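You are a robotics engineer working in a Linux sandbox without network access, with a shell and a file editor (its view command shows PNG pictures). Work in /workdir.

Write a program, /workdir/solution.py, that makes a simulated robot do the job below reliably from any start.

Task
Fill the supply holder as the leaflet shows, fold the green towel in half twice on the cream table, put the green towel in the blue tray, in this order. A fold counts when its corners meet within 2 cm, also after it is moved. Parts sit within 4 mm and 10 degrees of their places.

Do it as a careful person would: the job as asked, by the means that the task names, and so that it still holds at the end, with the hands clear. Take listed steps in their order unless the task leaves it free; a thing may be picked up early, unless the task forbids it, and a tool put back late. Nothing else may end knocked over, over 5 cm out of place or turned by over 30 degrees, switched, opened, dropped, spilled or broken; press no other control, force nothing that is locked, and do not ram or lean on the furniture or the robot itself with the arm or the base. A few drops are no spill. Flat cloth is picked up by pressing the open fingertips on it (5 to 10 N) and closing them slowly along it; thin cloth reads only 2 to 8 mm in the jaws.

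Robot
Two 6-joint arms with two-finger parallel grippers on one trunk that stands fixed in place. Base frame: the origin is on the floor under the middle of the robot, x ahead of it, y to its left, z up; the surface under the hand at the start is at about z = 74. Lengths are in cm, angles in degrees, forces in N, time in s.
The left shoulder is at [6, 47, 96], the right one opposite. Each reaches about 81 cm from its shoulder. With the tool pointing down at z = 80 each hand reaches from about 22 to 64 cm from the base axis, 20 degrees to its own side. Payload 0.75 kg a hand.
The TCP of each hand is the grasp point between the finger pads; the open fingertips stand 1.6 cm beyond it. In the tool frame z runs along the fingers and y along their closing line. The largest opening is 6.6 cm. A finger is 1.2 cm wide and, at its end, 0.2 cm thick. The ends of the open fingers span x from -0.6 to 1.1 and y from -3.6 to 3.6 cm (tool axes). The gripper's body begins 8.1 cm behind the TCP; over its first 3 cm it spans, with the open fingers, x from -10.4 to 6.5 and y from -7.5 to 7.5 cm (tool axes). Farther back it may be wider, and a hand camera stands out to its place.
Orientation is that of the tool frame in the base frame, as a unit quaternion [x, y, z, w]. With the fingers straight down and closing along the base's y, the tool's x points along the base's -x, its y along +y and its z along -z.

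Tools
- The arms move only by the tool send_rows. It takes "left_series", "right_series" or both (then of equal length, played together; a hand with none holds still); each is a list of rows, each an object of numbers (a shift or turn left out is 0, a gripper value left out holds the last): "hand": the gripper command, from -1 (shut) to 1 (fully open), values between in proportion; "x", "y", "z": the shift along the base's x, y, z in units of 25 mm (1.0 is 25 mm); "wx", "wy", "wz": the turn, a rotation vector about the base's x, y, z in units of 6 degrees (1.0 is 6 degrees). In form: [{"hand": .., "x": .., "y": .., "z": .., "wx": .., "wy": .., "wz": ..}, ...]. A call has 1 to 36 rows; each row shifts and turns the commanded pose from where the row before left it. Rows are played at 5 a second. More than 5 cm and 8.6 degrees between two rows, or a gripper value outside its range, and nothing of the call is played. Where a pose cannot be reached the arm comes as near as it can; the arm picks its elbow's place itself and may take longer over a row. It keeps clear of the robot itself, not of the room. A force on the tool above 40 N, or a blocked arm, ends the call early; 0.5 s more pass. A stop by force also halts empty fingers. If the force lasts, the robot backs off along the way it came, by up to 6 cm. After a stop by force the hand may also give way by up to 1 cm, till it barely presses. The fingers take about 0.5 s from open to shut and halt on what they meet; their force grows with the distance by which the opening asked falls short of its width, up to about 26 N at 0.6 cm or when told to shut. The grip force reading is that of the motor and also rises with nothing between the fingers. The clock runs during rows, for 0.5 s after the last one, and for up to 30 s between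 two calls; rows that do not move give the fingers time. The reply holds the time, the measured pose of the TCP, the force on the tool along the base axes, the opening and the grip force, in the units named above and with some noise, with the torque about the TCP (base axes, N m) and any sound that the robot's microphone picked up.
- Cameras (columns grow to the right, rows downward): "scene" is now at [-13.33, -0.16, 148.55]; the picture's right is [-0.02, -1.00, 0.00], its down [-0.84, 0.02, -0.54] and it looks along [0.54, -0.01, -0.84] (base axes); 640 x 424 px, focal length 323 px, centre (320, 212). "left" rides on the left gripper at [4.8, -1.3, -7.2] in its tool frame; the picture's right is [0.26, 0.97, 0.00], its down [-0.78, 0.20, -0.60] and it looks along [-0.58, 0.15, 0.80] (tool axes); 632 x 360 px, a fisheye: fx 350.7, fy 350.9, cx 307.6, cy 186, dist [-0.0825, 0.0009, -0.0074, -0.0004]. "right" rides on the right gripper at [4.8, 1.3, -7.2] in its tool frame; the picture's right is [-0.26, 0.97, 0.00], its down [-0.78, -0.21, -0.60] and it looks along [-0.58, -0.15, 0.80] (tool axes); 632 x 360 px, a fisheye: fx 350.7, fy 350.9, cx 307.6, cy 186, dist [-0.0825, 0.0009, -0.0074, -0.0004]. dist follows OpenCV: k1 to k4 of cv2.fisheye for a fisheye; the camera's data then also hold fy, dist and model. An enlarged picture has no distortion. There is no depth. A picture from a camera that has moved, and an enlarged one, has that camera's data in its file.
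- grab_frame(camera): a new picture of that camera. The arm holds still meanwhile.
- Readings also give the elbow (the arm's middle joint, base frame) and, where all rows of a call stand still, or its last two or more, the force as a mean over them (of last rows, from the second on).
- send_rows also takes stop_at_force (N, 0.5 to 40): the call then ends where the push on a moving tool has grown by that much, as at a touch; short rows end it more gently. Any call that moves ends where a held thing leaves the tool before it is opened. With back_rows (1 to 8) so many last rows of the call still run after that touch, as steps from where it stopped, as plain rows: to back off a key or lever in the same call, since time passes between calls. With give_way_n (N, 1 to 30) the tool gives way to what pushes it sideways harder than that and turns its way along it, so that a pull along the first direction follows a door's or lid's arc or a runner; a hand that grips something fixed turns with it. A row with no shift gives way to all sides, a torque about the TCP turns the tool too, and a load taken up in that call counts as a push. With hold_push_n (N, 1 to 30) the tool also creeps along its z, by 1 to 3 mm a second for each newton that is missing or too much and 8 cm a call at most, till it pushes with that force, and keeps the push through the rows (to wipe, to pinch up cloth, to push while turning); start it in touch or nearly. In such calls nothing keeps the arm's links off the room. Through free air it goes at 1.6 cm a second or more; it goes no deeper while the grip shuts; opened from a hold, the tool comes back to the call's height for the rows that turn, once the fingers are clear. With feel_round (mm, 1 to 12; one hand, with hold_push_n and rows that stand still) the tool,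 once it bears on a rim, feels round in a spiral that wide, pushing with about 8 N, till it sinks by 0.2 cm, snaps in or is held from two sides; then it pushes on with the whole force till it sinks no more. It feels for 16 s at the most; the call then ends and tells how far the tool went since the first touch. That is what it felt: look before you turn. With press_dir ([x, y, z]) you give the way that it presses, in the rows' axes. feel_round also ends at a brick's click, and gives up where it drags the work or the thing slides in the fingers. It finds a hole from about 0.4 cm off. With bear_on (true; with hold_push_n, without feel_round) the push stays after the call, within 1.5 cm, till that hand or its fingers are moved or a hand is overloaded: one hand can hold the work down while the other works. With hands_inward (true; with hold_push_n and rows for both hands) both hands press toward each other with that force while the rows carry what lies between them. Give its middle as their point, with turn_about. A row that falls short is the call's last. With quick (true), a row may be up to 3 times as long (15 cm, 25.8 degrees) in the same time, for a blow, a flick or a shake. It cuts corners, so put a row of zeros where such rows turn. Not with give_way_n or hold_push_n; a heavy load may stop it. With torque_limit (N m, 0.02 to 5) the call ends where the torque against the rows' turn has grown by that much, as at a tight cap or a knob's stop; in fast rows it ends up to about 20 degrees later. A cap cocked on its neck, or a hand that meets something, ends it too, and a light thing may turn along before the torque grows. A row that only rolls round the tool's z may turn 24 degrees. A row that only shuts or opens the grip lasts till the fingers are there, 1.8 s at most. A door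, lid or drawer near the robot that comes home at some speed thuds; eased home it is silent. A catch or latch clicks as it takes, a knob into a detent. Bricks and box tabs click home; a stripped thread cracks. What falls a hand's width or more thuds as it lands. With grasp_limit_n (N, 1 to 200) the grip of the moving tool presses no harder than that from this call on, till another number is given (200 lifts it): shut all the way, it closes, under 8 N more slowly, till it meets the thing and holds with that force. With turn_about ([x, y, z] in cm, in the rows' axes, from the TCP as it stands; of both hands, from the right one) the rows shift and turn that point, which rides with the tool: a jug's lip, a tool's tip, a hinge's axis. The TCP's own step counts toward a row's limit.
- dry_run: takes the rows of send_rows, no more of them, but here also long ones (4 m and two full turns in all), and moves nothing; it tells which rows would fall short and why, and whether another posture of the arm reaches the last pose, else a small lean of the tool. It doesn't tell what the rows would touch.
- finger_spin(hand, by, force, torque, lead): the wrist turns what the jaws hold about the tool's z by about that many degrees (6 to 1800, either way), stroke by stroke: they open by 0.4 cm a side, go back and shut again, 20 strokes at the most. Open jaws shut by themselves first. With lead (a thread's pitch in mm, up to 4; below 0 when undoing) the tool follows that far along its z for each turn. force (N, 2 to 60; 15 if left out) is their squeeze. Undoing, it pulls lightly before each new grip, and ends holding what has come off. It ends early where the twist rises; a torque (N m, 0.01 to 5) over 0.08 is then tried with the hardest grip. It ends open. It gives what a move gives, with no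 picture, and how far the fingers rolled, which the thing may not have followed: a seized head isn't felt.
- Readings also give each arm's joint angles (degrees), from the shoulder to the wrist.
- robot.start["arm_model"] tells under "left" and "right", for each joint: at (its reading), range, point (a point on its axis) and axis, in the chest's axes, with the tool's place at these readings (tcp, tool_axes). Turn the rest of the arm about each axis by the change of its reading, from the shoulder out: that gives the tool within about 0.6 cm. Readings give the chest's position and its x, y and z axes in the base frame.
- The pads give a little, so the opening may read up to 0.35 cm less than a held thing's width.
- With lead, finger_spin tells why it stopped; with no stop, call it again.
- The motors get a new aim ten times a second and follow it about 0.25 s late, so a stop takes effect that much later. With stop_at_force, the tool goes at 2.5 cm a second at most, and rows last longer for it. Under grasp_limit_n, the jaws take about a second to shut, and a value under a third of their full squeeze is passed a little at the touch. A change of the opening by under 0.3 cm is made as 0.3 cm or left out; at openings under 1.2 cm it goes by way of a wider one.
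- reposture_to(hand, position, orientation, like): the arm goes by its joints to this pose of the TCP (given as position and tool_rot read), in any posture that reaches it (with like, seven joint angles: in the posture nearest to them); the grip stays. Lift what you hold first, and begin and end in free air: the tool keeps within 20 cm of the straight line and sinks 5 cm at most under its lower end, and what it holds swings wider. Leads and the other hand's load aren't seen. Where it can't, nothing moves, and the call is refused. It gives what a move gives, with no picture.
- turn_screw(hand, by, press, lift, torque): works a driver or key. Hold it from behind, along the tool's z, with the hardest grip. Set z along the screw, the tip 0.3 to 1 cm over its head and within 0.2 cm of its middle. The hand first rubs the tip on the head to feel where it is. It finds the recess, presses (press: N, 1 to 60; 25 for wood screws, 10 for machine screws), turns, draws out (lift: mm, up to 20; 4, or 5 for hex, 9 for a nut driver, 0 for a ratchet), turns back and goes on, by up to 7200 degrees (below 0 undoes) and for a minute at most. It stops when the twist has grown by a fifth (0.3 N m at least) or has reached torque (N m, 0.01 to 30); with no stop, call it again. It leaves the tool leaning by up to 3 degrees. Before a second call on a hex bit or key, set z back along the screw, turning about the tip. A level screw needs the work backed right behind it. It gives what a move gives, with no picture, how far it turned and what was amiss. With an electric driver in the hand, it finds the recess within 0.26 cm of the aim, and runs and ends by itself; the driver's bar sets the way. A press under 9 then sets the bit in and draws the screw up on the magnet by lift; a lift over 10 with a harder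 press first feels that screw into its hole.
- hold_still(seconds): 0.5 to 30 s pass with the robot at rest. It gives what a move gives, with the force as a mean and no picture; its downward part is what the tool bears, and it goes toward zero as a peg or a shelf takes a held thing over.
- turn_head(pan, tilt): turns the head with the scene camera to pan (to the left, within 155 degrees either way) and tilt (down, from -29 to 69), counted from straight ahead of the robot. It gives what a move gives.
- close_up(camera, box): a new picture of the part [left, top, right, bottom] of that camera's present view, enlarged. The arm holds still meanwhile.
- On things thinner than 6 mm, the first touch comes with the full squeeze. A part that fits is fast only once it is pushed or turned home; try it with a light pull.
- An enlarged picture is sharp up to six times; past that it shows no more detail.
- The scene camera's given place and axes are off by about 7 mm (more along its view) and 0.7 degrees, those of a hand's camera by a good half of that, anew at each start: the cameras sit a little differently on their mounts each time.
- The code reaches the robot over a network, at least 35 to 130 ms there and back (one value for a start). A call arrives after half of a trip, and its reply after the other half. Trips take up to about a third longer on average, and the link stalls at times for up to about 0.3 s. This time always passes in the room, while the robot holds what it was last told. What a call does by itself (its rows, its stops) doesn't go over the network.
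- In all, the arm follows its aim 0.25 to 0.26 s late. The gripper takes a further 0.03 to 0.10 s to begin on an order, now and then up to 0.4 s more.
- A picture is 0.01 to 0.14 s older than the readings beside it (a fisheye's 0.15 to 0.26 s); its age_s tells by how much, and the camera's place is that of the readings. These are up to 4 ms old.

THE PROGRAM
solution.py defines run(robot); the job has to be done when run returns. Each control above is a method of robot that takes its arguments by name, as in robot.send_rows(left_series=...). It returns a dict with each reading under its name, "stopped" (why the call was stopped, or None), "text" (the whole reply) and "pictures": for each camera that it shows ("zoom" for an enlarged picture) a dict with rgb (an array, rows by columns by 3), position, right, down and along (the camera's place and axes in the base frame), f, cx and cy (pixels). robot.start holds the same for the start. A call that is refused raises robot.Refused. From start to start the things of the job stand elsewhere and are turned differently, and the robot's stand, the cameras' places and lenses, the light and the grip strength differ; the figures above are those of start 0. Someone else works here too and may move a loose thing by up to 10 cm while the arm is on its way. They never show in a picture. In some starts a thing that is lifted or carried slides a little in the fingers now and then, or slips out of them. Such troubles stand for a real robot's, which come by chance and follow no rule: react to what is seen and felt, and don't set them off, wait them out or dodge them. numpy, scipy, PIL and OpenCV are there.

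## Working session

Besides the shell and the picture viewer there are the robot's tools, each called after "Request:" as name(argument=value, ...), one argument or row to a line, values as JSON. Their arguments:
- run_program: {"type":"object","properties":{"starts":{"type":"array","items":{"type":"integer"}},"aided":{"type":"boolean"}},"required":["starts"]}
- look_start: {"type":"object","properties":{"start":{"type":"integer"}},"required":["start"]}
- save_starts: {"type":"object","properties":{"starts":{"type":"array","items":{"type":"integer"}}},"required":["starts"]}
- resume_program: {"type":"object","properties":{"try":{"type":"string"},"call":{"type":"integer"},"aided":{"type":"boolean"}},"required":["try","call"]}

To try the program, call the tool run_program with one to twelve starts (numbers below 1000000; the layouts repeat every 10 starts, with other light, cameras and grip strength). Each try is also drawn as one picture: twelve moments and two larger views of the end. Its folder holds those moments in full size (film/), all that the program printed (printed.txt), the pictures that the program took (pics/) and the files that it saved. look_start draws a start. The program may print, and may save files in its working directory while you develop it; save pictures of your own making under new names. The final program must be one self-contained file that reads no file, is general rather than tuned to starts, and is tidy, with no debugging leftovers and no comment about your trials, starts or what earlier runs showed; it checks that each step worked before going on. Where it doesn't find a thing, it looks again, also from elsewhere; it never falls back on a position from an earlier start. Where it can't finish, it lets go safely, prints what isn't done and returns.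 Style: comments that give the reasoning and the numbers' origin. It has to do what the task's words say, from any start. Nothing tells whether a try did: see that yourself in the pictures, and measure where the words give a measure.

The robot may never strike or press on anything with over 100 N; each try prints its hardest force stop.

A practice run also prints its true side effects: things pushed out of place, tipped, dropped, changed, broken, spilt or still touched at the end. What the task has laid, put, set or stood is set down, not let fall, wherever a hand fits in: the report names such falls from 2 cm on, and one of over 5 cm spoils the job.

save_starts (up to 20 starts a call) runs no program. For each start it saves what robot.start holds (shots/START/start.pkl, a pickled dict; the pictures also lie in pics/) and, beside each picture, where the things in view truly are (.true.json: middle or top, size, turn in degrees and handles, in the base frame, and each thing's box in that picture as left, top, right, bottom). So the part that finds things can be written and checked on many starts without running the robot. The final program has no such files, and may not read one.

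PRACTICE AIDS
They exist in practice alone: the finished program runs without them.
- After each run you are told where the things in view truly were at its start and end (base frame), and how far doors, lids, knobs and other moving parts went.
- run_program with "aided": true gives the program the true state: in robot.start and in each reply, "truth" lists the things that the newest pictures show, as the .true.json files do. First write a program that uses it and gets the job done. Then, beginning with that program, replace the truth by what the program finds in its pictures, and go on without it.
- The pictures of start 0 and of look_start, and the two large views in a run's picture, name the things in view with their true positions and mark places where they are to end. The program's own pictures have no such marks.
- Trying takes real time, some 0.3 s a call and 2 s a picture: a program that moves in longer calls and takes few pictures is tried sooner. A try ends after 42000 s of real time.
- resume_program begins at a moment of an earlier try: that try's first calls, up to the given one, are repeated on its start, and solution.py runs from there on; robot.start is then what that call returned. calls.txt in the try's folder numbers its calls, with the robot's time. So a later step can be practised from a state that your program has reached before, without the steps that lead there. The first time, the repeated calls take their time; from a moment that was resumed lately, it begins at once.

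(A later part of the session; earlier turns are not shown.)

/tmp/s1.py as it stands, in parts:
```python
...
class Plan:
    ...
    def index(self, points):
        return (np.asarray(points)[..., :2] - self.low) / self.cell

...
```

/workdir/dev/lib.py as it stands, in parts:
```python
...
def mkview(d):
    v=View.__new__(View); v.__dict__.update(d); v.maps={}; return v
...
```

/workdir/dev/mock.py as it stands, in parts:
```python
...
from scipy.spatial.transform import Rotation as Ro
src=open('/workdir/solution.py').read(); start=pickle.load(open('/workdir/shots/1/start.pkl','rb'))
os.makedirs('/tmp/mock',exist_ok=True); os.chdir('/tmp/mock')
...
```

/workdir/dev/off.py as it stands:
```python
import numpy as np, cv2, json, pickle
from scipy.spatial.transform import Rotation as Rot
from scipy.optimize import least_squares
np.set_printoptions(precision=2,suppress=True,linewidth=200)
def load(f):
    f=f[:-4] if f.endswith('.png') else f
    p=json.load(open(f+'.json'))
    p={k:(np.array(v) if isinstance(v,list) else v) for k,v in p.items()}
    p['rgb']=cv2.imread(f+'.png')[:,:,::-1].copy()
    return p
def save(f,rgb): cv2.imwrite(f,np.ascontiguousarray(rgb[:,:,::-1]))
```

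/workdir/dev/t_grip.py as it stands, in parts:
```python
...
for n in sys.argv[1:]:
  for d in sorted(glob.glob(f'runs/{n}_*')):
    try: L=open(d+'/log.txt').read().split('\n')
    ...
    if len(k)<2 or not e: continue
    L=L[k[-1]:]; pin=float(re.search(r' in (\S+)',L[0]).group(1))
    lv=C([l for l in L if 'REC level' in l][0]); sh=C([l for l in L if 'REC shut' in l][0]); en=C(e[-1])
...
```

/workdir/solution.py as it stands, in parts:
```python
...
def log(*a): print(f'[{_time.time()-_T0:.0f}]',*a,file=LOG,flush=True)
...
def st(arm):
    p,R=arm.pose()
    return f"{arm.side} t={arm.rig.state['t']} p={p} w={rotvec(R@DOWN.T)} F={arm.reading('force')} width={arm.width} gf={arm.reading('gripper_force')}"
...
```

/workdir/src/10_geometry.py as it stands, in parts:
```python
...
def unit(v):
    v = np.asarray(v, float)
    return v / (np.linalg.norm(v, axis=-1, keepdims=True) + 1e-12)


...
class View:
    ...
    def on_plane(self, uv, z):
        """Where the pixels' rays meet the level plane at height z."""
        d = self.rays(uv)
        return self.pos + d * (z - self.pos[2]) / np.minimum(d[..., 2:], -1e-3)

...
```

View /workdir/pics/a.png

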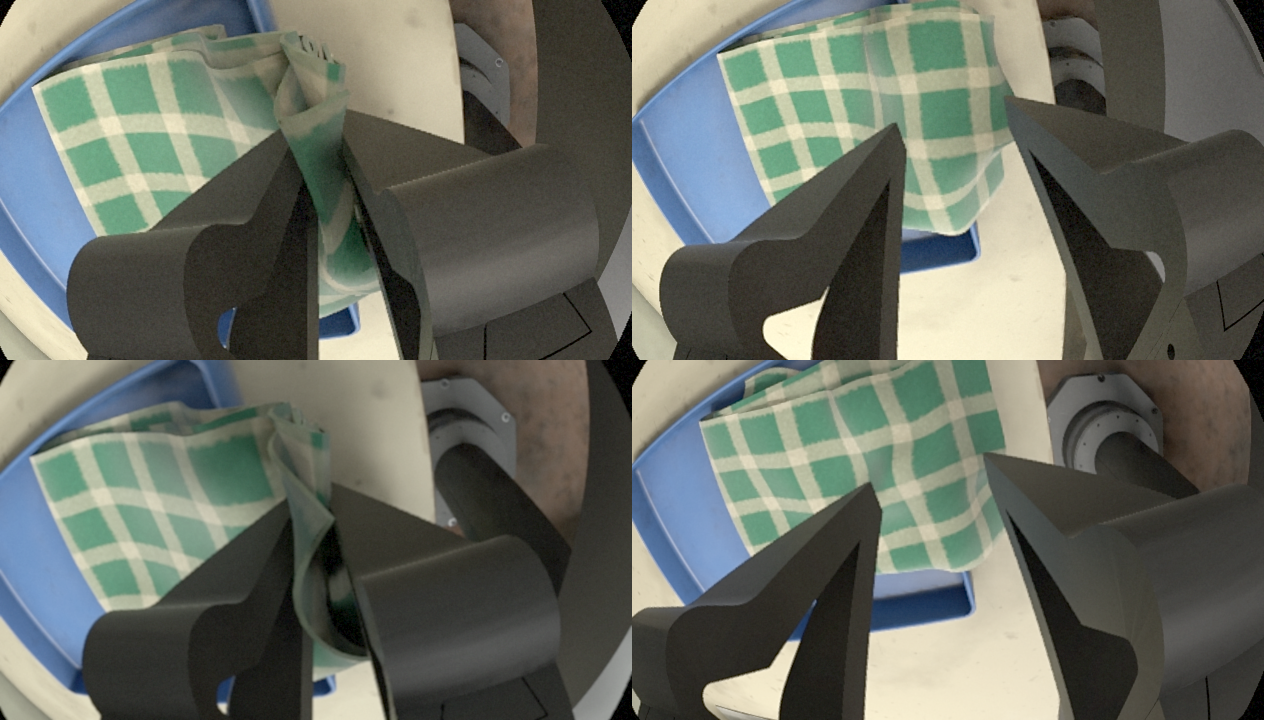

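```bash
cd /workdir && cat > /tmp/d.py <<'E'
exec(open('/workdir/dev/lib.py').read())
def ray(s,i,uv):
    v=mkview(pickle.load(open(f'/workdir/runs/080_start{s}/rec.pkl','rb'))[i]['view']); p=v.on_plane(np.array([uv],float),v.pos[2]-5)[0]; return v.pos,p-v.pos
def tri(rs):
    A=[];b=[]
    for p,d in rs:
        n=unit(np.array([d[2],-d[0]])); A.append(n); b.append(n@p[[0,2]])
    x=np.linalg.lstsq(np.array(A),np.array(b),rcond=None)[0]; return x,np.array(A)@x-b
print('bottom',tri([ray(336,8,(537,60)),ray(336,9,(468,60)),ray(330,8,(590,80)),ray(337,9,(618,90))]))
p,d=ray(336,9,(533,110)); print('top',[(x,(p+d*(x-p[0])/d[0])[2]) for x in (13,14,15,16)])
for s,i,uv in ((336,8,(463,110)),(336,9,(417,60)),(330,8,(435,110)),(337,9,(415,80))):
    p,d=ray(s,i,uv); print(s,'table edge',p+d*(74-p[2])/d[2])
E
python3 /tmp/d.py; sed -n 1,136p src/10_geometry.py; cat src/30_calib.py
```

```text
bottom (array([18.62, 77.99]), array([-0.02, -0.17,  0.8 , -0.62]))
top [(13, np.float64(76.83603424832442)), (14, np.float64(78.23338788350468)), (15, np.float64(79.63074151868493)), (16, np.float64(81.02809515386517))]
336 table edge [ 20.25 -34.8   74.  ]
336 table edge [ 20.3 -35.3  74. ]
330 table edge [ 26.18 -34.93  74.  ]
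337 table edge [ 34.35 -32.53  74.  ]
import copy
import itertools

import cv2
import numpy as np
from scipy.optimize import least_squares, linear_sum_assignment
from scipy.spatial.transform import Rotation

TABLE = 74.0                       # height of the table top (task text)
AHEAD, LEFT, UP = np.eye(3)
DOWN = np.diag([-1.0, 1.0, -1.0])  # fingers straight down, closing along y
TIP = 1.6                          # open fingertips beyond the TCP (task text)
FULL = 6.6                         # the largest opening (task text)


class Trouble(Exception):
    """A step did not work and cannot be mended."""


class Setback(Exception):
    """An attempt did not work; the hand is empty and free to try again."""


# ---------------------------------------------------------------- geometry

def rot(degrees):
    """Rotation matrix of a rotation vector in degrees."""
    return Rotation.from_rotvec(np.asarray(degrees, float), degrees=True).as_matrix()


def rotvec(matrix):
    return Rotation.from_matrix(matrix).as_rotvec(degrees=True)


def unit(v):
    v = np.asarray(v, float)
    return v / (np.linalg.norm(v, axis=-1, keepdims=True) + 1e-12)


def norm(v):
    return np.linalg.norm(v, axis=-1)


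def heading(v):
    return np.degrees(np.arctan2(v[1], v[0]))


def at(xy, z):
    """The point(s) xy at height z."""
    xy = np.asarray(xy, float)[..., :2]
    return np.concatenate([xy, np.full(xy.shape[:-1] + (1,), float(z))], axis=-1)


def sample(image, uv, outside=0):
    """Bilinear look-up of an image at an array of pixel places."""
    flat = np.nan_to_num(np.asarray(uv, np.float32).reshape(-1, 2), nan=-9).clip(-9, 30000)
    rows = np.pad(flat, ((0, -len(flat) % 1024), (0, 0))).reshape(-1, 1024, 2)  # remap limits its width
    out = cv2.remap(image, rows, None, cv2.INTER_LINEAR, borderValue=(outside,) * 3)
    return out.reshape((-1,) + image.shape[2:])[:len(flat)].reshape(np.shape(uv)[:-1] + image.shape[2:])


def blur(image, sigma):
    return cv2.GaussianBlur(image.astype(np.float32), (0, 0), sigma)


def disc(radius):
    size = 2 * int(round(radius)) + 1
    return cv2.getStructuringElement(cv2.MORPH_ELLIPSE, (size, size))


class View:
    """A picture with its camera (pinhole or fisheye)."""

    def __init__(self, picture):
        self.rgb = np.ascontiguousarray(picture["rgb"], np.uint8)
        self.pos = np.array(picture["position"], float)
        u, _, vt = np.linalg.svd(np.column_stack([picture[k] for k in ("right", "down", "along")]))
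        self.axes = u @ vt
        self.focal = np.array([picture["f"], picture.get("fy", picture["f"])], float)
        self.centre = np.array([picture["cx"], picture["cy"]], float)
        self.size = np.array(self.rgb.shape[1::-1])
        self.dist = np.array(picture["dist"], float) if picture.get("model") == "fisheye" else None
        self.maps = {}  # colour maps, made when first needed

    def _bend(self, angle):
        return angle * (1 + sum(k * angle ** (2 * i + 2) for i, k in enumerate(self.dist)))

    def project(self, points):
        c = (np.asarray(points, float) - self.pos) @ self.axes
        if self.dist is None:
            return self.centre + self.focal * c[..., :2] / np.maximum(c[..., 2:], 1e-3)
        r = norm(c[..., :2])[..., None] + 1e-9
        angle = np.minimum(np.arctan2(r, c[..., 2:]), 1.3)  # the lens model folds back beyond this
        return self.centre + self.focal * c[..., :2] * self._bend(angle) / r

    def rays(self, uv):
        m = (np.asarray(uv, float) - self.centre) / self.focal
        if self.dist is None:
            return unit(at(m, 1)) @ self.axes.T
        r = norm(m)[..., None] + 1e-9
        angles = np.linspace(0, 1.3, 400)
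        angle = np.interp(r, self._bend(angles), angles)
        return np.concatenate([m / r * np.sin(angle), np.cos(angle)], axis=-1) @ self.axes.T

    def on_plane(self, uv, z):
        """Where the pixels' rays meet the level plane at height z."""
        d = self.rays(uv)
        return self.pos + d * (z - self.pos[2]) / np.minimum(d[..., 2:], -1e-3)

    def inside(self, uv, margin=0):
        return np.all((uv >= margin) & (uv <= self.size - 1 - margin), axis=-1)

    def moved(self, change, pivot):
        """This view with its camera turned about pivot (change[:3], degrees) and shifted (change[3:])."""
        view, turn = copy.copy(self), rot(change[:3])
        view.axes = turn @ self.axes
        view.pos = pivot + turn @ (self.pos - pivot) + change[3:]
        return view


class Plan:
    """A square grid over a level rectangle, for looking at the table straight from above."""

    def __init__(self, low, high, cell, z):
        self.low, self.cell, self.z = np.array(low, float)[:2], cell, z
        self.shape = tuple(np.ceil((np.array(high)[:2] - self.low) / cell).astype(int))[::-1]
        self.points = self.place(np.dstack(np.meshgrid(np.arange(self.shape[1]), np.arange(self.shape[0]))))

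    def place(self, ij):
        return at(self.low + np.asarray(ij) * self.cell, self.z)

    def index(self, points):
        return (np.asarray(points)[..., :2] - self.low) / self.cell

    def draw(self, view, image):
        return sample(image, view.project(self.points))

# ---------------------------------------------------------------- where the hands truly are

def greenness(rgb):
    """How far green exceeds both other colours: about 0.16 on the towel's checks, 0 on table and tray."""
    c = blur(rgb, 0.7)
    return np.clip((c[..., 1] - np.maximum(c[..., 0], c[..., 2])) / (c.sum(2) + 30), 0, 1)


def finger_mask(arm, view, margin=9):
    """The pixels of a hand picture that the fingers or the lens's dark corners may hide."""
    mask = np.zeros(view.rgb.shape[:2], np.uint8)
    for rings in finger_rings(arm.width):
        uv = view.project(view.tcp + rings @ view.tool.T)
        for near, far in zip(uv, uv[1:]):
            cv2.fillConvexPoly(mask, cv2.convexHull(np.vstack([near, far]).astype(np.int32)), 1)
    pixels = np.dstack(np.meshgrid(np.arange(view.size[0]), np.arange(view.size[1])))
    return cv2.dilate(mask | (norm(pixels - view.centre) > 312), disc(margin))


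def find_mount(arm, views):
    """The hand camera's true less given place, from where the open fingertips show; None if they don't.

    The views have different backgrounds, so only the black fingers are dark in all of them.
    """
    view = views[-1]
    tips = view.tcp + np.array([[0.6, s * (arm.width / 2 + 0.06), TIP] for s in (-1, 1)]) @ view.tool.T
    value, seen = np.max([blur(v.rgb, 1.0).max(2) for v in views], axis=0), []
    for tip, side in zip(tips, (-1, 1)):
        expected = view.project(tip)
        u, v = view.project(tip + view.tool @ [0.0, side * 0.9, -2.6]).astype(int)  # well inside that finger
        dark = (value < 1.4 * np.percentile(value[v - 15:v + 16, u - 15:u + 16], 40) + 20).astype(np.uint8)
        labels = cv2.connectedComponents(dark & cv2.dilate(cv2.morphologyEx(dark, cv2.MORPH_OPEN, disc(4)), disc(4)))[1]
        finger = np.bincount(labels[v - 15:v + 16, u - 15:u + 16].ravel(), minlength=2)[1:].argmax() + 1
        pixels = np.argwhere(labels == finger)[:, ::-1]
        pixels = pixels[norm(pixels - expected) < 55]
        if len(pixels) < 100:
            return None
        outward = unit(view.project(tip + view.tool @ [0.1, -side * 0.04, 0]) - expected)
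        seen.append(pixels[np.argsort(pixels @ outward)[-3:]].mean(0))
    fit = least_squares(lambda d: (view.project(tips - view.tool @ d) - seen).ravel(), np.zeros(3))
    return fit.x if np.abs(fit.fun).max() < 3 and norm(fit.x) < 1.8 else None


def match_towel(view, mask, plan, pattern, span):
    """Move a hand camera till its picture of the flat towel matches pattern (greenness on plan).

    All turns up to span degrees are tried, since the checks repeat. Returns (correlation, change).
    """
    uv = np.dstack(np.meshgrid(np.arange(6, view.size[0] - 6, 4), np.arange(4, view.size[1] - 4, 4))).reshape(-1, 2)
    uv = uv[(mask[uv[:, 1], uv[:, 0]] == 0) & (view.rays(uv)[:, 2] < -0.55)]
    rays, green, tcp = view.rays(uv), greenness(view.rgb), view.tcp

    def standard(values):
        return (values - values.mean(-1, keepdims=True)) / (values.std(-1, keepdims=True) + 1e-6)

    def hits(change, every):
        turn = rot(change[:3])
        origin, d = tcp + turn @ (view.pos - tcp) + change[3:], rays[::every] @ turn.T
        return plan.index(origin + d * (plan.z - origin[2]) / d[:, 2:])

    def refine(change, reference, seen, every):
        def misfit(x):
            return standard(sample(reference, hits(x, every))) - seen

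        def slopes(x):  # wide differences: the look-up resolves 1/32 pixel only
            return np.column_stack([(misfit(x + e) - misfit(x - e)) / (2 * e.max())
                                    for e in np.diag([0.1] * 3 + [0.03] * 3)])
        fit = least_squares(misfit, change, slopes, loss="soft_l1", f_scale=0.5, max_nfev=25, x_scale=[3] * 3 + [1] * 3)
        return 1 - np.mean(fit.fun ** 2) / 2, fit.x

    coarse, seen = blur(pattern, 0.35 / plan.cell), standard(sample(blur(green, 4), uv[::5]))
    shifts = np.array(list(itertools.product(np.arange(-2, 2.1), repeat=2)))
    candidates = []
    for turn in itertools.product(np.arange(-span, span + 0.1, 2), repeat=3):
        scores = standard(sample(coarse, hits(np.r_[turn, 0, 0, 0], 5) + shifts[:, None] / plan.cell)) @ seen
        candidates.append((scores.max(), np.r_[turn, shifts[scores.argmax()], 0]))
    candidates.sort(key=lambda c: -c[0])
    _, best = max((refine(c, coarse, seen, 5) for _, c in candidates[:8]), key=lambda c: c[0])
    return refine(best, blur(pattern, 0.1 / plan.cell), standard(sample(blur(green, 1), uv)), 1)


def sight_towel(arm, towel):
    """Learn the arm's error here from a hand picture of the flat towel. False if the towel doesn't match."""
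    view = arm.look()
    check_unmoved(arm.rig, towel.view, towel.outline, "green", "towel")
    score, change = match_towel(view, finger_mask(arm, view), towel.plan, towel.pattern, 3 if arm.sightings else 9)
    if score > 0.8:
        arm.correct(change)
    log('sight',arm.side,round(score,2),change) #DEV
    return score > 0.8


def first_sighting(arm, towel):
    """Find the hand camera's mount and then the arm's error, over the middle of the flat towel."""
    views = []
    for ahead, aside in ((-7, 2), (-10, 5), (-10, 12), (-5, 8), (-12, 0)):
        arm.go(arm.reachable(towel.middle + [ahead, arm.sign * aside, 0], 14, DOWN), speed=17, opening=FULL)
        if arm.mount is None:
            views.append(arm.look())
            arm.mount = find_mount(arm, views) if len(views) > 1 else None
            log('mount',arm.side,len(views),arm.mount) #DEV
        if arm.mount is not None and sight_towel(arm, towel):
            return
    if not sight_towel(arm, towel):
        raise Setback(f"the {arm.side} hand's camera does not recognise the towel")


def sight_thing(arm, view, thing, span, others=()):
    """Learn the arm's error here, up to about span cm, from a fixed thing's edges in a hand picture."""
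    mask = finger_mask(arm, view)
    start = rough_shift(view, thing, span, others, mask)
    spread = np.array([1.5, 1.5, 1.5, 0.5, 0.5, 0.4]) * span
    change, share = align(view, thing, spread, (12, 8, 5, 3, 2, 2), view.tcp, start, others, mask)
    log(' thing',type(thing).__name__,change,round(share,2),len(seen_edges(view,thing,others,mask)[0])) #DEV
    keep(view,[thing.moved(change,view.tcp)]+list(others[-1:]),others[:-1],mask) #DEV
    if share > 0.4:
        arm.correct(-change)
    return share > 0.4


def check_unmoved(rig, before, points, colour, name):
    """Someone else may have moved the thing round these points since the scene picture before was taken.
    Its colour then shows where there was none; a hand that is now in the way only hides some of it."""
    plan = Plan(points.min(0) - 2.5, points.max(0) + 2.5, 0.2, TABLE)
    now = rig.zoom(block(plan.points[0, 0], plan.points[-1, -1]))
    was = cv2.dilate(plan.draw(before, colour_map(before, colour)), disc(2)) > 0.1
    new = (plan.draw(now, colour_map(now, colour)) > 0.7) & ~was & before.inside(before.project(plan.points))
    log('  new',name,round(new.sum()*plan.cell**2,1)) #DEV
    if new.sum() * plan.cell ** 2 > 8:
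        raise Setback(f"the {name} has been moved")
```

```bash
cd /workdir
sed -n '/SEEN folded once/,/SW level/p' runs/080_start340/log.txt | tail -3 | cut -c1-200; grep -n "" runs/080_start340/log.txt | sed -n 24,62p | cut -c1-220
```

```text
[752]   new towel 0.0
[806]   level [(array([ 39.4 , -15.93,  74.31]), array([ 2.01, -0.63, -0.22]), [0.7, -0.3, 16.1], [-0.51, 0.24, -0.03])]
[806]   SW level w 6.02 tilt 2.0 in 5.59 out -0.43 F 0.3 16.1 T 0.51
24:[382] HANG [ 1.7 -1.2 -0.2] [ 1.1 -1.2  0.3] [0.22, 0.22]
25:[456]   carried [(array([-0.05, -0.07,  0.59]), 0.22), (array([-0.06, -0.56,  0.78]), 0.22)] None
26:[486]   carried [(array([-0.03, -0.02, -0.21]), 0.22), (array([-0.08,  0.31, -0.26]), 0.22)] None
27:[534] SEEN folded once [15.8  39.41] [ 33.4  22.6  33.1 -18.7  47.2 -18.3  47.6  20.6] [33.1, 22.6, 74.2]+[[-0.4, -40.1, 0.0], [-0.1, -41.4, -0.1], [0.3, -1.4, -0.1]] max 41.4 top 75.6
28:[738] SEEN folded once [15.25 39.7 ] [ 33.1  22.7  33.3 -18.6  47.2 -18.   47.3  20.9] [32.9, 22.7, 74.2]+[[0.1, -40.2, 0.1], [0.3, -41.4, -0.1], [0.2, -1.4, -0.1]] max 41.4 top 75.4
29:[752]   new towel 0.0
30:[806]   level [(array([ 39.4 , -15.93,  74.31]), array([ 2.01, -0.63, -0.22]), [0.7, -0.3, 16.1], [-0.51, 0.24, -0.03])]
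31:[806]   SW level w 6.02 tilt 2.0 in 5.59 out -0.43 F 0.3 16.1 T 0.51
32:[809] REC level 0 6.02 [32.9, 22.7, 74.2]+[[0.4, -40.0, 0.1], [0.7, -41.2, -0.1], [0.2, -1.4, -0.1]] max 41.2 top 75.4
33:[862]   shut [(array([ 40.12, -12.83,  74.31]), 0.68, array([ 9.97, -1.22, -0.86]))]
34:[862]   SW end w 0.68 tilt 10.0 in 6.01 out 5.34 F 1.9 15.5 T 0.03
35:[864] REC shut 1 0.68 [32.5, 22.2, 74.2]+[[4.0, -37.8, 2.5], [4.6, -38.5, 0.1], [0.3, -1.3, -0.1]] max 38.8 top 77.2
36:[946]   guide [ 0.43 -0.53  0.46] [-4.8, 1.9, 10.3]
37:[1001]   carried [(array([-0.58,  0.36, -0.89]), 0.27), (array([0.97, 0.54, 0.1 ]), 0.0)] None
38:[1001]   guided [39.44 -3.45 74.55] [-3.2, 6.9, 9.8]
39:[1003] SNAP GUIDED 4 [33.8, 1.6, 74.2]+[[-0.1, -31.3, 17.8], [1.4, -31.7, 15.1], [0.2, -1.3, -0.1]] max 36.0 top 93.0 0.27 [ 38.74 -27.05  90.11]
40:[1050] SNAP HUNG 5 [32.9, 1.5, 74.1]+[[0.8, -31.2, 18.0], [2.4, -31.7, 15.3], [0.3, -1.4, 0.0]] max 36.0 top 93.0 0.27 [ 38.75 -27.08  90.16]
41:[1052] dragged 0 [32.9, 1.5, 74.1]+[[0.8, -31.2, 18.0], [2.4, -31.7, 15.3], [0.3, -1.4, 0.0]] max 36.0 top 93.0
42:[1052]   seen [ 33.14   1.4   31.74 -18.1   46.94 -20.    47.44  -0.3 ]
43:[1053]   turn -5.2 end [39.27  0.43 74.  ]
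44:[1098]   carried [(array([ 0.47, -0.26,  0.09]), 0.27)] None
45:[1117]   carried [(array([-0.43, -0.04, -0.26]), 0.27)] None
46:[1117]   down [-0.8  -4.04  1.24]
47:[1151] REC pinned 2 0.27 [33.2, 2.0, 74.1]+[[0.2, -3.0, 3.4], [0.9, -7.6, 0.7], [0.2, -1.5, 0.0]] max 7.7 top 77.8
48:[1151]    tip [38.77 -3.29 74.68] [-2.2, -0.3, 4.8]
49:[1186] REC opened 3 6.4 [33.9, 1.2, 74.1]+[[0.0, -1.1, 0.4], [0.1, -1.7, 1.9], [0.2, -1.4, 0.0]] max 2.6 top 76.4
50:[1186]    tip [39.66 -1.   74.71] [-4.5, -7.1, 8.5] None
51:[1210]   before pat [35.18 -0.81 74.  ] [33.9, 1.3, 74.2]+[[-0.1, -1.2, 0.3], [0.1, -1.8, 1.8], [0.2, -1.5, -0.1]] max 2.5 top 76.3
52:[1246]    pat [0.49 0.03 0.69] [-3.9, -6.2, 8.2]
53:[1249] REC pat 4 0.0 [34.0, 1.4, 74.1]+[[-0.1, -1.2, 0.1], [0.0, -1.4, 0.2], [0.1, -1.5, -0.1]] max 1.5 top 76.2
54:[1275] SEEN folded twice [15.03 20.19] [ 33.9   1.   31.8 -19.8  47.  -19.9  48.   -0.9] [33.7, 1.2, 74.2]+[[-0.1, -1.2, 0.3], [0.0, -1.6, 1.2], [0.2, -1.5, -0.1]] max 2.0 top 76.3
55:[1296]   new tray 0.0
56:[1296]  thing Tray [ 0.92  0.23 -0.41  0.01  0.12 -0.08] 0.69 107
57:[1305]   new tray 0.0
58:[1305]  thing Tray [-0.66 -0.13  0.17 -0.02  0.3   0.05] 0.68 60
59:[1321] SEEN folded twice [15.03 20.21] [ 33.9   1.   31.7 -19.7  47.  -19.9  48.   -0.9] [33.7, 1.2, 74.2]+[[-0.1, -1.2, 0.3], [0.0, -1.6, 1.2], [0.2, -1.5, -0.1]] max 2.0 top 76.3
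60:[1332]   new towel 0.0
61:[1385]   level [(array([36.24, -1.83, 74.45]), array([-3.58, -0.19, -4.04]), [-0.1, -2.1, 16.8], [0.05, 0.24, 0.04])]
62:[1385]   SW level w 6.45 tilt 3.6 in 5.72 out -0.72 F -2.1 16.8 T 0.03
```

```bash
cd /workdir && cat > dev/t_s.py <<'E'
import glob,re,sys,numpy as np
np.set_printoptions(precision=2,suppress=True,linewidth=200)
def C(l):
    m=re.search(r'(\[[^\[]*\])\+(\[\[.*\]\]) max (\S+) top (\S+)',l); return np.array(eval(m.group(1))),np.array(eval(m.group(2)))
def V(l,k=0): return np.array([float(x) for x in re.findall(r'\[([^\[\]]*)\]',l)[k+1].replace(',',' ').split()])
R=[]
for n in sys.argv[1:]:
  for d in sorted(glob.glob(f'runs/{n}_*')):
    try:
        L=open(d+'/log.txt').read().split('\n'); g=lambda p,k=0:[l for l in L if p in l][k]
        short=float(re.search(r"short=\[(.*?)\]",open(d+'/solution.py').read()).group(1))
        sw=g('SW level'); pin=float(re.search(r' in (\S+)',sw).group(1)); pe=float(re.search(r' in (\S+)',g('SW end')).group(1)); w=float(re.search(r' w (\S+)',g('SW end')).group(1))
        c0,c=C(g('SNAP HUNG')); end=V(g('  turn')); turn=float(g('  turn').split()[2]); down=V(g('  down')); p0,p=C(g('REC pinned')); o0,o=C(g('REC opened')); t0,t=C(g('SEEN folded twice'))
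        tip=V(g('   tip')); tip2=V(g('   tip',1)); st=C(g('SEEN folded once',-1))
        row=dict(s=t[0,1]+short-4,lat=t[0,0],pin=pin,pe=pe,w=w,turn=turn,endy=end[1]-c0[1],down=down[1]+short,dz=down[2],tipy=tip[1]-end[1]+short,tipc=tip[1]-p0[1]+short,c0move=p0[1]-c0[1],drag=o0[1]-p0[1],opened=o[0,1]+short-4,pin1=p[0,1]+short-4,pin1z=p[0,2],L1=p[1,1]+short-4,x=c0[0],stripy=st[0][1],stripR=st[0][1]+st[1][1,1])
        R.append(row); print(d[5:8],d[-3:],' '.join(f'{k} {v:5.2f}' for k,v in row.items()))
    except Exception as e: print(d,'?',e)
K=list(R[0]); A=np.array([[r[k] for k in K] for r in R]); A=A[(abs(A[:,0]+.7)<0.95)&(abs(A[:,1])<1.2)]
print(len(A),'mean',A[:,0].mean(),'sd',A[:,0].std())
for i,k in enumerate(K): print(k,round(A[:,i].mean(),2),round(A[:,i].std(),2),'r',round(np.corrcoef(A[:,0],A[:,i])[0,1],2),'slope',round(np.polyfit(A[:,i],A[:,0],1)[0],2))
E
python3 dev/t_s.py 077 078 079 080
```

```text
077 235 s -0.60 lat  0.30 pin  5.53 pe  5.85 w  0.29 turn -4.10 endy -0.56 down  0.07 dz  1.59 tipy  0.21 tipc -0.25 c0move -0.10 drag -0.70 opened -0.50 pin1 -2.40 pin1z  3.50 L1 -7.10 x 33.60 stripy 22.40 stripR -19.00
077 302 s -0.40 lat  0.20 pin  5.59 pe  6.13 w  0.27 turn -8.00 endy -0.64 down  0.33 dz  1.64 tipy  0.60 tipc  0.16 c0move -0.20 drag -0.70 opened -0.20 pin1 -2.10 pin1z  3.60 L1 -7.00 x 36.60 stripy 22.70 stripR -18.90
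077 307 s -0.80 lat  0.40 pin  5.42 pe  5.64 w  0.28 turn -8.00 endy -1.80 down -0.11 dz  1.45 tipy  0.09 tipc -1.61 c0move -0.10 drag -0.70 opened -0.80 pin1 -2.80 pin1z  3.60 L1 -7.50 x 39.40 stripy 22.30 stripR -19.10
077 310 s -0.70 lat  0.70 pin  5.65 pe  5.71 w  0.26 turn -5.20 endy -1.82 down -0.09 dz  1.57 tipy  0.29 tipc -1.63 c0move  0.10 drag -0.60 opened -0.70 pin1 -3.00 pin1z  3.70 L1 -7.30 x 33.90 stripy 22.50 stripR -19.00
077 311 s -1.10 lat  0.70 pin  5.51 pe  5.90 w  0.39 turn -5.20 endy -1.88 down  0.04 dz  1.27 tipy  0.45 tipc -2.13 c0move  0.70 drag -0.20 opened -1.10 pin1 -3.30 pin1z  3.60 L1 -7.30 x 35.20 stripy 22.30 stripR -19.10
077 313 s -0.90 lat  0.80 pin  5.54 pe  5.51 w  0.29 turn -5.20 endy -1.55 down  0.00 dz  1.42 tipy  0.27 tipc -1.58 c0move  0.30 drag -0.60 opened -0.90 pin1 -3.00 pin1z  3.40 L1 -7.60 x 33.60 stripy 22.60 stripR -18.70
077 314 s -1.20 lat  0.00 pin  5.77 pe  6.39 w  0.68 turn -7.20 endy -2.83 down  0.03 dz  1.32 tipy  0.27 tipc -2.66 c0move  0.10 drag -0.50 opened -1.20 pin1 -2.60 pin1z  3.10 L1 -8.00 x 33.70 stripy 22.50 stripR -19.00
077 319 s -0.90 lat  0.30 pin  5.65 pe  6.01 w  0.57 turn -7.20 endy -1.52 down -0.10 dz  1.34 tipy  0.36 tipc -1.26 c0move  0.10 drag  0.10 opened -0.90 pin1 -3.00 pin1z  3.90 L1 -7.20 x 35.10 stripy 22.70 stripR -18.70
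078 300 s -0.70 lat  0.20 pin  5.50 pe  6.07 w  0.65 turn -4.10 endy -0.78 down  0.13 dz  1.49 tipy  0.27 tipc -0.41 c0move -0.10 drag -0.80 opened -0.60 pin1 -2.60 pin1z  3.60 L1 -7.00 x 33.30 stripy 22.60 stripR -18.80
078 301 s -1.00 lat -0.20 pin  5.65 pe  5.94 w  0.38 turn -3.10 endy -2.04 down  0.17 dz  1.54 tipy  0.30 tipc -1.94 c0move  0.20 drag -0.80 opened -0.90 pin1 -2.60 pin1z  3.30 L1 -7.70 x 33.50 stripy 22.20 stripR -19.00
078 302 s -0.40 lat  0.10 pin  5.63 pe  5.86 w  0.31 turn -7.20 endy -0.48 down  0.30 dz  1.64 tipy  0.46 tipc  0.18 c0move -0.20 drag -1.00 opened -0.30 pin1 -2.20 pin1z  3.60 L1 -6.90 x 36.00 stripy 22.50 stripR -18.80
078 303 s -1.30 lat  2.30 pin  5.63 pe  6.05 w  0.75 turn -5.20 endy -1.56 down -0.32 dz  1.56 tipy -0.11 tipc -1.77 c0move  0.10 drag -0.10 opened -1.40 pin1 -1.60 pin1z  1.40 L1 -8.60 x 34.30 stripy 22.40 stripR -19.10
078 304 s -0.60 lat  0.10 pin  5.70 pe  6.30 w  0.64 turn -4.10 endy -2.68 down  0.11 dz  1.43 tipy  0.25 tipc -2.13 c0move -0.30 drag -0.60 opened -0.60 pin1 -2.30 pin1z  3.40 L1 -6.90 x 32.20 stripy 22.40 stripR -18.90
078 305 s -2.60 lat  7.00 pin  5.57 pe  6.01 w  0.47 turn -12.00 endy -1.67 down  0.13 dz  1.47 tipy  0.23 tipc -1.44 c0move  0.00 drag -0.70 opened -2.50 pin1 -2.60 pin1z  1.00 L1 -6.50 x 35.30 stripy 23.60 stripR -18.60
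078 306 s -0.60 lat  0.80 pin  5.57 pe  5.67 w  0.26 turn -4.10 endy -1.46 down -0.12 dz  1.63 tipy  0.18 tipc -1.28 c0move  0.00 drag -0.60 opened -0.50 pin1 -2.50 pin1z  3.50 L1 -7.10 x 34.30 stripy 22.50 stripR -18.80
078 307 s -0.20 lat  0.20 pin  5.56 pe  5.80 w  0.28 turn -9.30 endy -1.64 down  0.12 dz  1.67 tipy  0.40 tipc -1.04 c0move -0.20 drag -0.70 opened -0.30 pin1 -1.80 pin1z  3.40 L1 -7.90 x 40.40 stripy 22.40 stripR -18.90
runs/078_start308 ? list index out of range
078 309 s -0.40 lat  0.00 pin  5.51 pe  6.09 w  0.36 turn -4.10 endy -2.68 down -0.08 dz  1.54 tipy  0.06 tipc -3.12 c0move  0.50 drag -0.60 opened -0.50 pin1 -3.50 pin1z  4.40 L1 -8.10 x 32.20 stripy 22.30 stripR -19.00
078 311 s -0.50 lat  0.70 pin  5.57 pe  5.80 w  0.66 turn -4.10 endy -1.79 down  0.05 dz  1.68 tipy  0.16 tipc -1.53 c0move -0.10 drag -0.60 opened -0.30 pin1 -2.20 pin1z  3.60 L1 -7.00 x 35.30 stripy 22.20 stripR -19.10
078 314 s -0.60 lat  0.20 pin  5.54 pe  5.93 w  0.23 turn -7.20 endy -3.10 down  0.14 dz  1.56 tipy  0.22 tipc -2.58 c0move -0.30 drag -0.80 opened -0.50 pin1 -2.90 pin1z  3.80 L1 -6.30 x 34.00 stripy 22.40 stripR -19.60
079 308 s -1.60 lat -0.80 pin  5.44 pe  6.10 w  0.28 turn -5.20 endy -1.48 down -0.10 dz  1.06 tipy  0.30 tipc -1.68 c0move  0.50 drag -0.50 opened -1.60 pin1 -3.40 pin1z  3.40 L1 -8.50 x 35.10 stripy 22.80 stripR -18.40
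079 314 s -1.20 lat -0.50 pin  5.69 pe  6.23 w  0.58 turn -9.30 endy -2.77 down  0.01 dz  1.26 tipy  0.27 tipc -2.80 c0move  0.30 drag -0.10 opened -1.10 pin1 -3.20 pin1z  3.80 L1 -7.90 x 33.80 stripy 23.00 stripR -18.60
079 320 s -0.60 lat  0.10 pin  5.52 pe  5.61 w  0.27 turn -6.20 endy -0.35 down  0.27 dz  1.34 tipy  0.55 tipc  0.10 c0move  0.10 drag -0.50 opened -0.70 pin1 -2.50 pin1z  3.50 L1 -7.00 x 35.30 stripy 22.50 stripR -19.00
079 321 s -0.20 lat  0.40 pin  5.59 pe  5.67 w  0.30 turn -9.30 endy -1.24 down  0.17 dz  1.73 tipy  0.26 tipc -0.58 c0move -0.40 drag -0.90 opened -0.10 pin1 -1.80 pin1z  3.60 L1 -6.60 x 33.50 stripy 22.90 stripR -18.70
079 322 s -2.30 lat -0.50 pin  5.52 pe  5.57 w  0.63 turn -12.00 endy -1.18 down  0.13 dz  1.54 tipy  0.52 tipc -1.36 c0move  0.70 drag -1.00 opened -2.10 pin1 -2.80 pin1z  2.10 L1 -7.20 x 35.10 stripy 23.20 stripR -19.20
079 323 s  0.50 lat  1.20 pin  5.68 pe  6.07 w  0.29 turn -6.20 endy -1.41 down -0.08 dz  1.52 tipy -0.02 tipc -1.43 c0move  0.00 drag -0.70 opened  0.10 pin1 -4.30 pin1z  5.00 L1 -7.80 x 34.20 stripy 22.40 stripR -19.00
079 324 s -1.00 lat -0.20 pin  5.44 pe  5.90 w  0.66 turn -4.10 endy -2.36 down -0.01 dz  1.28 tipy  0.34 tipc -2.12 c0move  0.10 drag -0.20 opened -0.90 pin1 -3.00 pin1z  3.70 L1 -7.20 x 33.50 stripy 22.10 stripR -19.40
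079 325 s -0.50 lat -0.10 pin  5.40 pe  6.06 w  0.69 turn -4.10 endy -0.06 down  0.21 dz  1.51 tipy  0.36 tipc  0.30 c0move  0.00 drag -0.80 opened -0.60 pin1 -2.30 pin1z  3.40 L1 -6.90 x 32.20 stripy 22.90 stripR -18.50
079 326 s -0.70 lat  0.30 pin  5.70 pe  6.09 w  0.27 turn -5.20 endy -0.90 down -0.07 dz  1.44 tipy  0.33 tipc -1.07 c0move  0.50 drag  0.10 opened -0.70 pin1 -2.80 pin1z  3.80 L1 -7.10 x 33.80 stripy 22.50 stripR -18.90
079 327 s -1.10 lat -0.20 pin  5.60 pe  6.13 w  0.61 turn -8.30 endy -1.55 down -0.14 dz  1.24 tipy  0.24 tipc -1.61 c0move  0.30 drag -0.40 opened -1.10 pin1 -3.20 pin1z  3.80 L1 -8.10 x 39.60 stripy 22.40 stripR -18.90
079 328 s -1.00 lat -0.10 pin  5.43 pe  5.70 w  0.62 turn -4.10 endy -1.76 down  0.01 dz  1.36 tipy  0.31 tipc -1.55 c0move  0.10 drag -0.70 opened -1.00 pin1 -2.90 pin1z  3.40 L1 -7.70 x 33.90 stripy 22.50 stripR -18.80
079 329 s -0.90 lat  0.40 pin  5.52 pe  5.92 w  0.27 turn -4.10 endy -1.66 down -0.08 dz  1.58 tipy  0.29 tipc -1.67 c0move  0.30 drag -0.70 opened -0.80 pin1 -2.90 pin1z  3.50 L1 -7.90 x 34.20 stripy 22.70 stripR -18.70
080 330 s -0.50 lat  0.10 pin  5.24 pe  5.46 w  0.25 turn -8.30 endy -1.02 down  0.14 dz  1.54 tipy  0.48 tipc -0.64 c0move  0.10 drag -0.90 opened -0.50 pin1 -2.60 pin1z  3.60 L1 -7.70 x 33.10 stripy 22.70 stripR -18.70
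080 331 s -1.00 lat -0.20 pin  5.61 pe  6.16 w  0.79 turn -4.10 endy -0.86 down -0.07 dz  1.43 tipy  0.27 tipc -1.09 c0move  0.50 drag -0.20 opened -1.00 pin1 -3.30 pin1z  3.80 L1 -8.10 x 35.00 stripy 22.60 stripR -18.90
080 332 s -0.90 lat -0.10 pin  5.55 pe  5.73 w  0.36 turn -6.20 endy  0.09 down  0.05 dz  1.75 tipy  0.19 tipc  0.28 c0move  0.00 drag -0.70 opened -0.80 pin1 -2.60 pin1z  3.40 L1 -7.00 x 35.00 stripy 22.20 stripR -19.00
080 333 s -0.30 lat  0.20 pin  5.43 pe  5.70 w  0.29 turn -5.20 endy -2.10 down  0.09 dz  1.59 tipy  0.39 tipc -1.51 c0move -0.20 drag -0.60 opened -0.30 pin1 -2.10 pin1z  3.40 L1 -6.80 x 32.60 stripy 22.60 stripR -18.70
080 334 s -0.90 lat -0.10 pin  5.57 pe  6.00 w  0.65 turn -5.20 endy -1.45 down  0.01 dz  1.36 tipy  0.28 tipc -1.17 c0move  0.00 drag -0.70 opened -0.90 pin1 -2.60 pin1z  3.20 L1 -7.40 x 34.00 stripy 22.30 stripR -19.00
080 335 s -0.80 lat -0.10 pin  5.58 pe  6.14 w  0.78 turn -7.20 endy -1.47 down  0.08 dz  1.64 tipy  0.21 tipc -0.96 c0move -0.30 drag -0.90 opened -0.70 pin1 -2.50 pin1z  3.40 L1 -7.60 x 31.70 stripy 22.50 stripR -18.80
080 336 s -0.50 lat  0.10 pin  5.54 pe  6.06 w  0.70 turn -4.10 endy -0.97 down  0.03 dz  1.68 tipy  0.15 tipc -0.62 c0move -0.20 drag -0.80 opened -0.40 pin1 -2.10 pin1z  3.30 L1 -7.30 x 33.80 stripy 22.60 stripR -18.60
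080 337 s -0.90 lat  0.20 pin  5.59 pe  5.41 w  0.27 turn -7.20 endy -0.44 down -0.06 dz  1.30 tipy  0.36 tipc -0.88 c0move  0.80 drag -0.10 opened -0.90 pin1 -3.50 pin1z  3.80 L1 -7.60 x 39.90 stripy 22.30 stripR -19.20
080 338 s -0.60 lat  0.10 pin  5.86 pe  6.18 w  0.29 turn -8.30 endy -2.57 down -0.01 dz  1.52 tipy  0.40 tipc -2.57 c0move  0.40 drag  0.40 opened -0.60 pin1 -2.70 pin1z  4.00 L1 -7.30 x 36.10 stripy 22.10 stripR -19.30
080 339 s -0.80 lat -0.20 pin  5.74 pe  6.31 w  0.25 turn -8.30 endy -0.51 down  0.13 dz  1.56 tipy  0.29 tipc -1.22 c0move  1.00 drag -0.60 opened -0.90 pin1 -6.20 pin1z  2.40 L1 -8.50 x 35.50 stripy 22.70 stripR -18.70
080 340 s -1.20 lat -0.10 pin  5.59 pe  6.01 w  0.68 turn -5.20 endy -1.07 down -0.04 dz  1.24 tipy  0.28 tipc -1.29 c0move  0.50 drag -0.80 opened -1.10 pin1 -3.00 pin1z  3.40 L1 -7.60 x 32.90 stripy 22.70 stripR -18.70
080 341 s -0.80 lat -0.20 pin  5.75 pe  5.79 w  0.30 turn -4.10 endy -1.68 down -0.02 dz  1.24 tipy  0.35 tipc -1.63 c0move  0.30 drag -0.20 opened -0.80 pin1 -3.00 pin1z  3.60 L1 -7.20 x 35.30 stripy 22.20 stripR -19.00
39 mean -0.758974358974359 sd 0.3010391819782395
s -0.76 0.3 r 1.0 slope 1.0
lat 0.12 0.34 r 0.45 slope 0.4
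pin 5.57 0.11 r -0.1 slope -0.26
pe 5.92 0.24 r -0.26 slope -0.33
w 0.43 0.19 r -0.3 slope -0.48
turn -5.92 1.83 r -0.14 slope -0.02
endy -1.47 0.79 r 0.14 slope 0.05
down 0.04 0.12 r 0.51 slope 1.3
dz 1.47 0.16 r 0.77 slope 1.42
tipy 0.3 0.11 r 0.12 slope 0.33
tipc -1.3 0.87 r 0.35 slope 0.12
c0move 0.13 0.32 r -0.54 slope -0.5
drag -0.54 0.31 r -0.31 slope -0.3
opened -0.73 0.31 r 0.97 slope 0.94
pin1 -2.79 0.7 r 0.46 slope 0.2
pin1z 3.54 0.3 r 0.13 slope 0.13
L1 -7.41 0.5 r 0.55 slope 0.34
x 34.67 2.08 r -0.02 slope -0.0
stripy 22.49 0.22 r -0.02 slope -0.03
stripR -18.89 0.24 r -0.08 slope -0.11
```

```bash
cd /workdir && cat >> dev/t_s.py <<'E'
def fit(*ks):
    X=np.c_[A[:,[K.index(k) for k in ks]],np.ones(len(A))]; b=np.linalg.lstsq(X,A[:,0],rcond=None)[0]; print(ks,b,'res',round((A[:,0]-X@b).std(),2))
for ks in (['dz'],['dz','down'],['dz','down','w'],['dz','down','pe'],['dz','down','turn'],['dz','down','endy'],['dz','down','lat'],['dz','tipy'],['dz','down','tipy']): fit(*ks)
E
python3 dev/t_s.py 077 078 079 080 | tail -9; python3 - <<'E'
import pickle,cv2,numpy as np
rows=[]
for ss in ((333,330,336),(340,331,337)):
    ims=[]
    for s in ss:
        S=pickle.load(open(f'/workdir/runs/080_start{s}/scn.pkl','rb'))
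        e=[x for x in S if x['name']=='down'][-1]
        im=e['view']['rgb'][:,:,::-1]; im=cv2.resize(im,(450,int(im.shape[0]*450/im.shape[1]))); c=np.zeros((380,450,3),np.uint8); c[:min(380,im.shape[0])]=im[:380]
        cv2.putText(c,f'{s}',(5,18),0,.6,(255,0,255),2); ims.append(c)
    rows.append(np.hstack(ims))
cv2.imwrite('/workdir/pics/a.png',np.vstack(rows))
E
```

```text
('dz',) [ 1.42 -2.85] res 0.19
('dz', 'down') [ 1.24  0.58 -2.61] res 0.18
('dz', 'down', 'w') [ 1.19  0.57 -0.23 -2.44] res 0.18
('dz', 'down', 'pe') [ 1.19  0.61 -0.2  -1.34] res 0.18
('dz', 'down', 'turn') [ 1.24  0.56 -0.01 -2.65] res 0.18
('dz', 'down', 'endy') [ 1.26  0.63 -0.03 -2.68] res 0.18
('dz', 'down', 'lat') [ 1.02  0.73  0.2  -2.31] res 0.17
('dz', 'tipy') [ 1.49  0.66 -3.14] res 0.18
('dz', 'down', 'tipy') [ 1.4   0.23  0.51 -2.98] res 0.18
```

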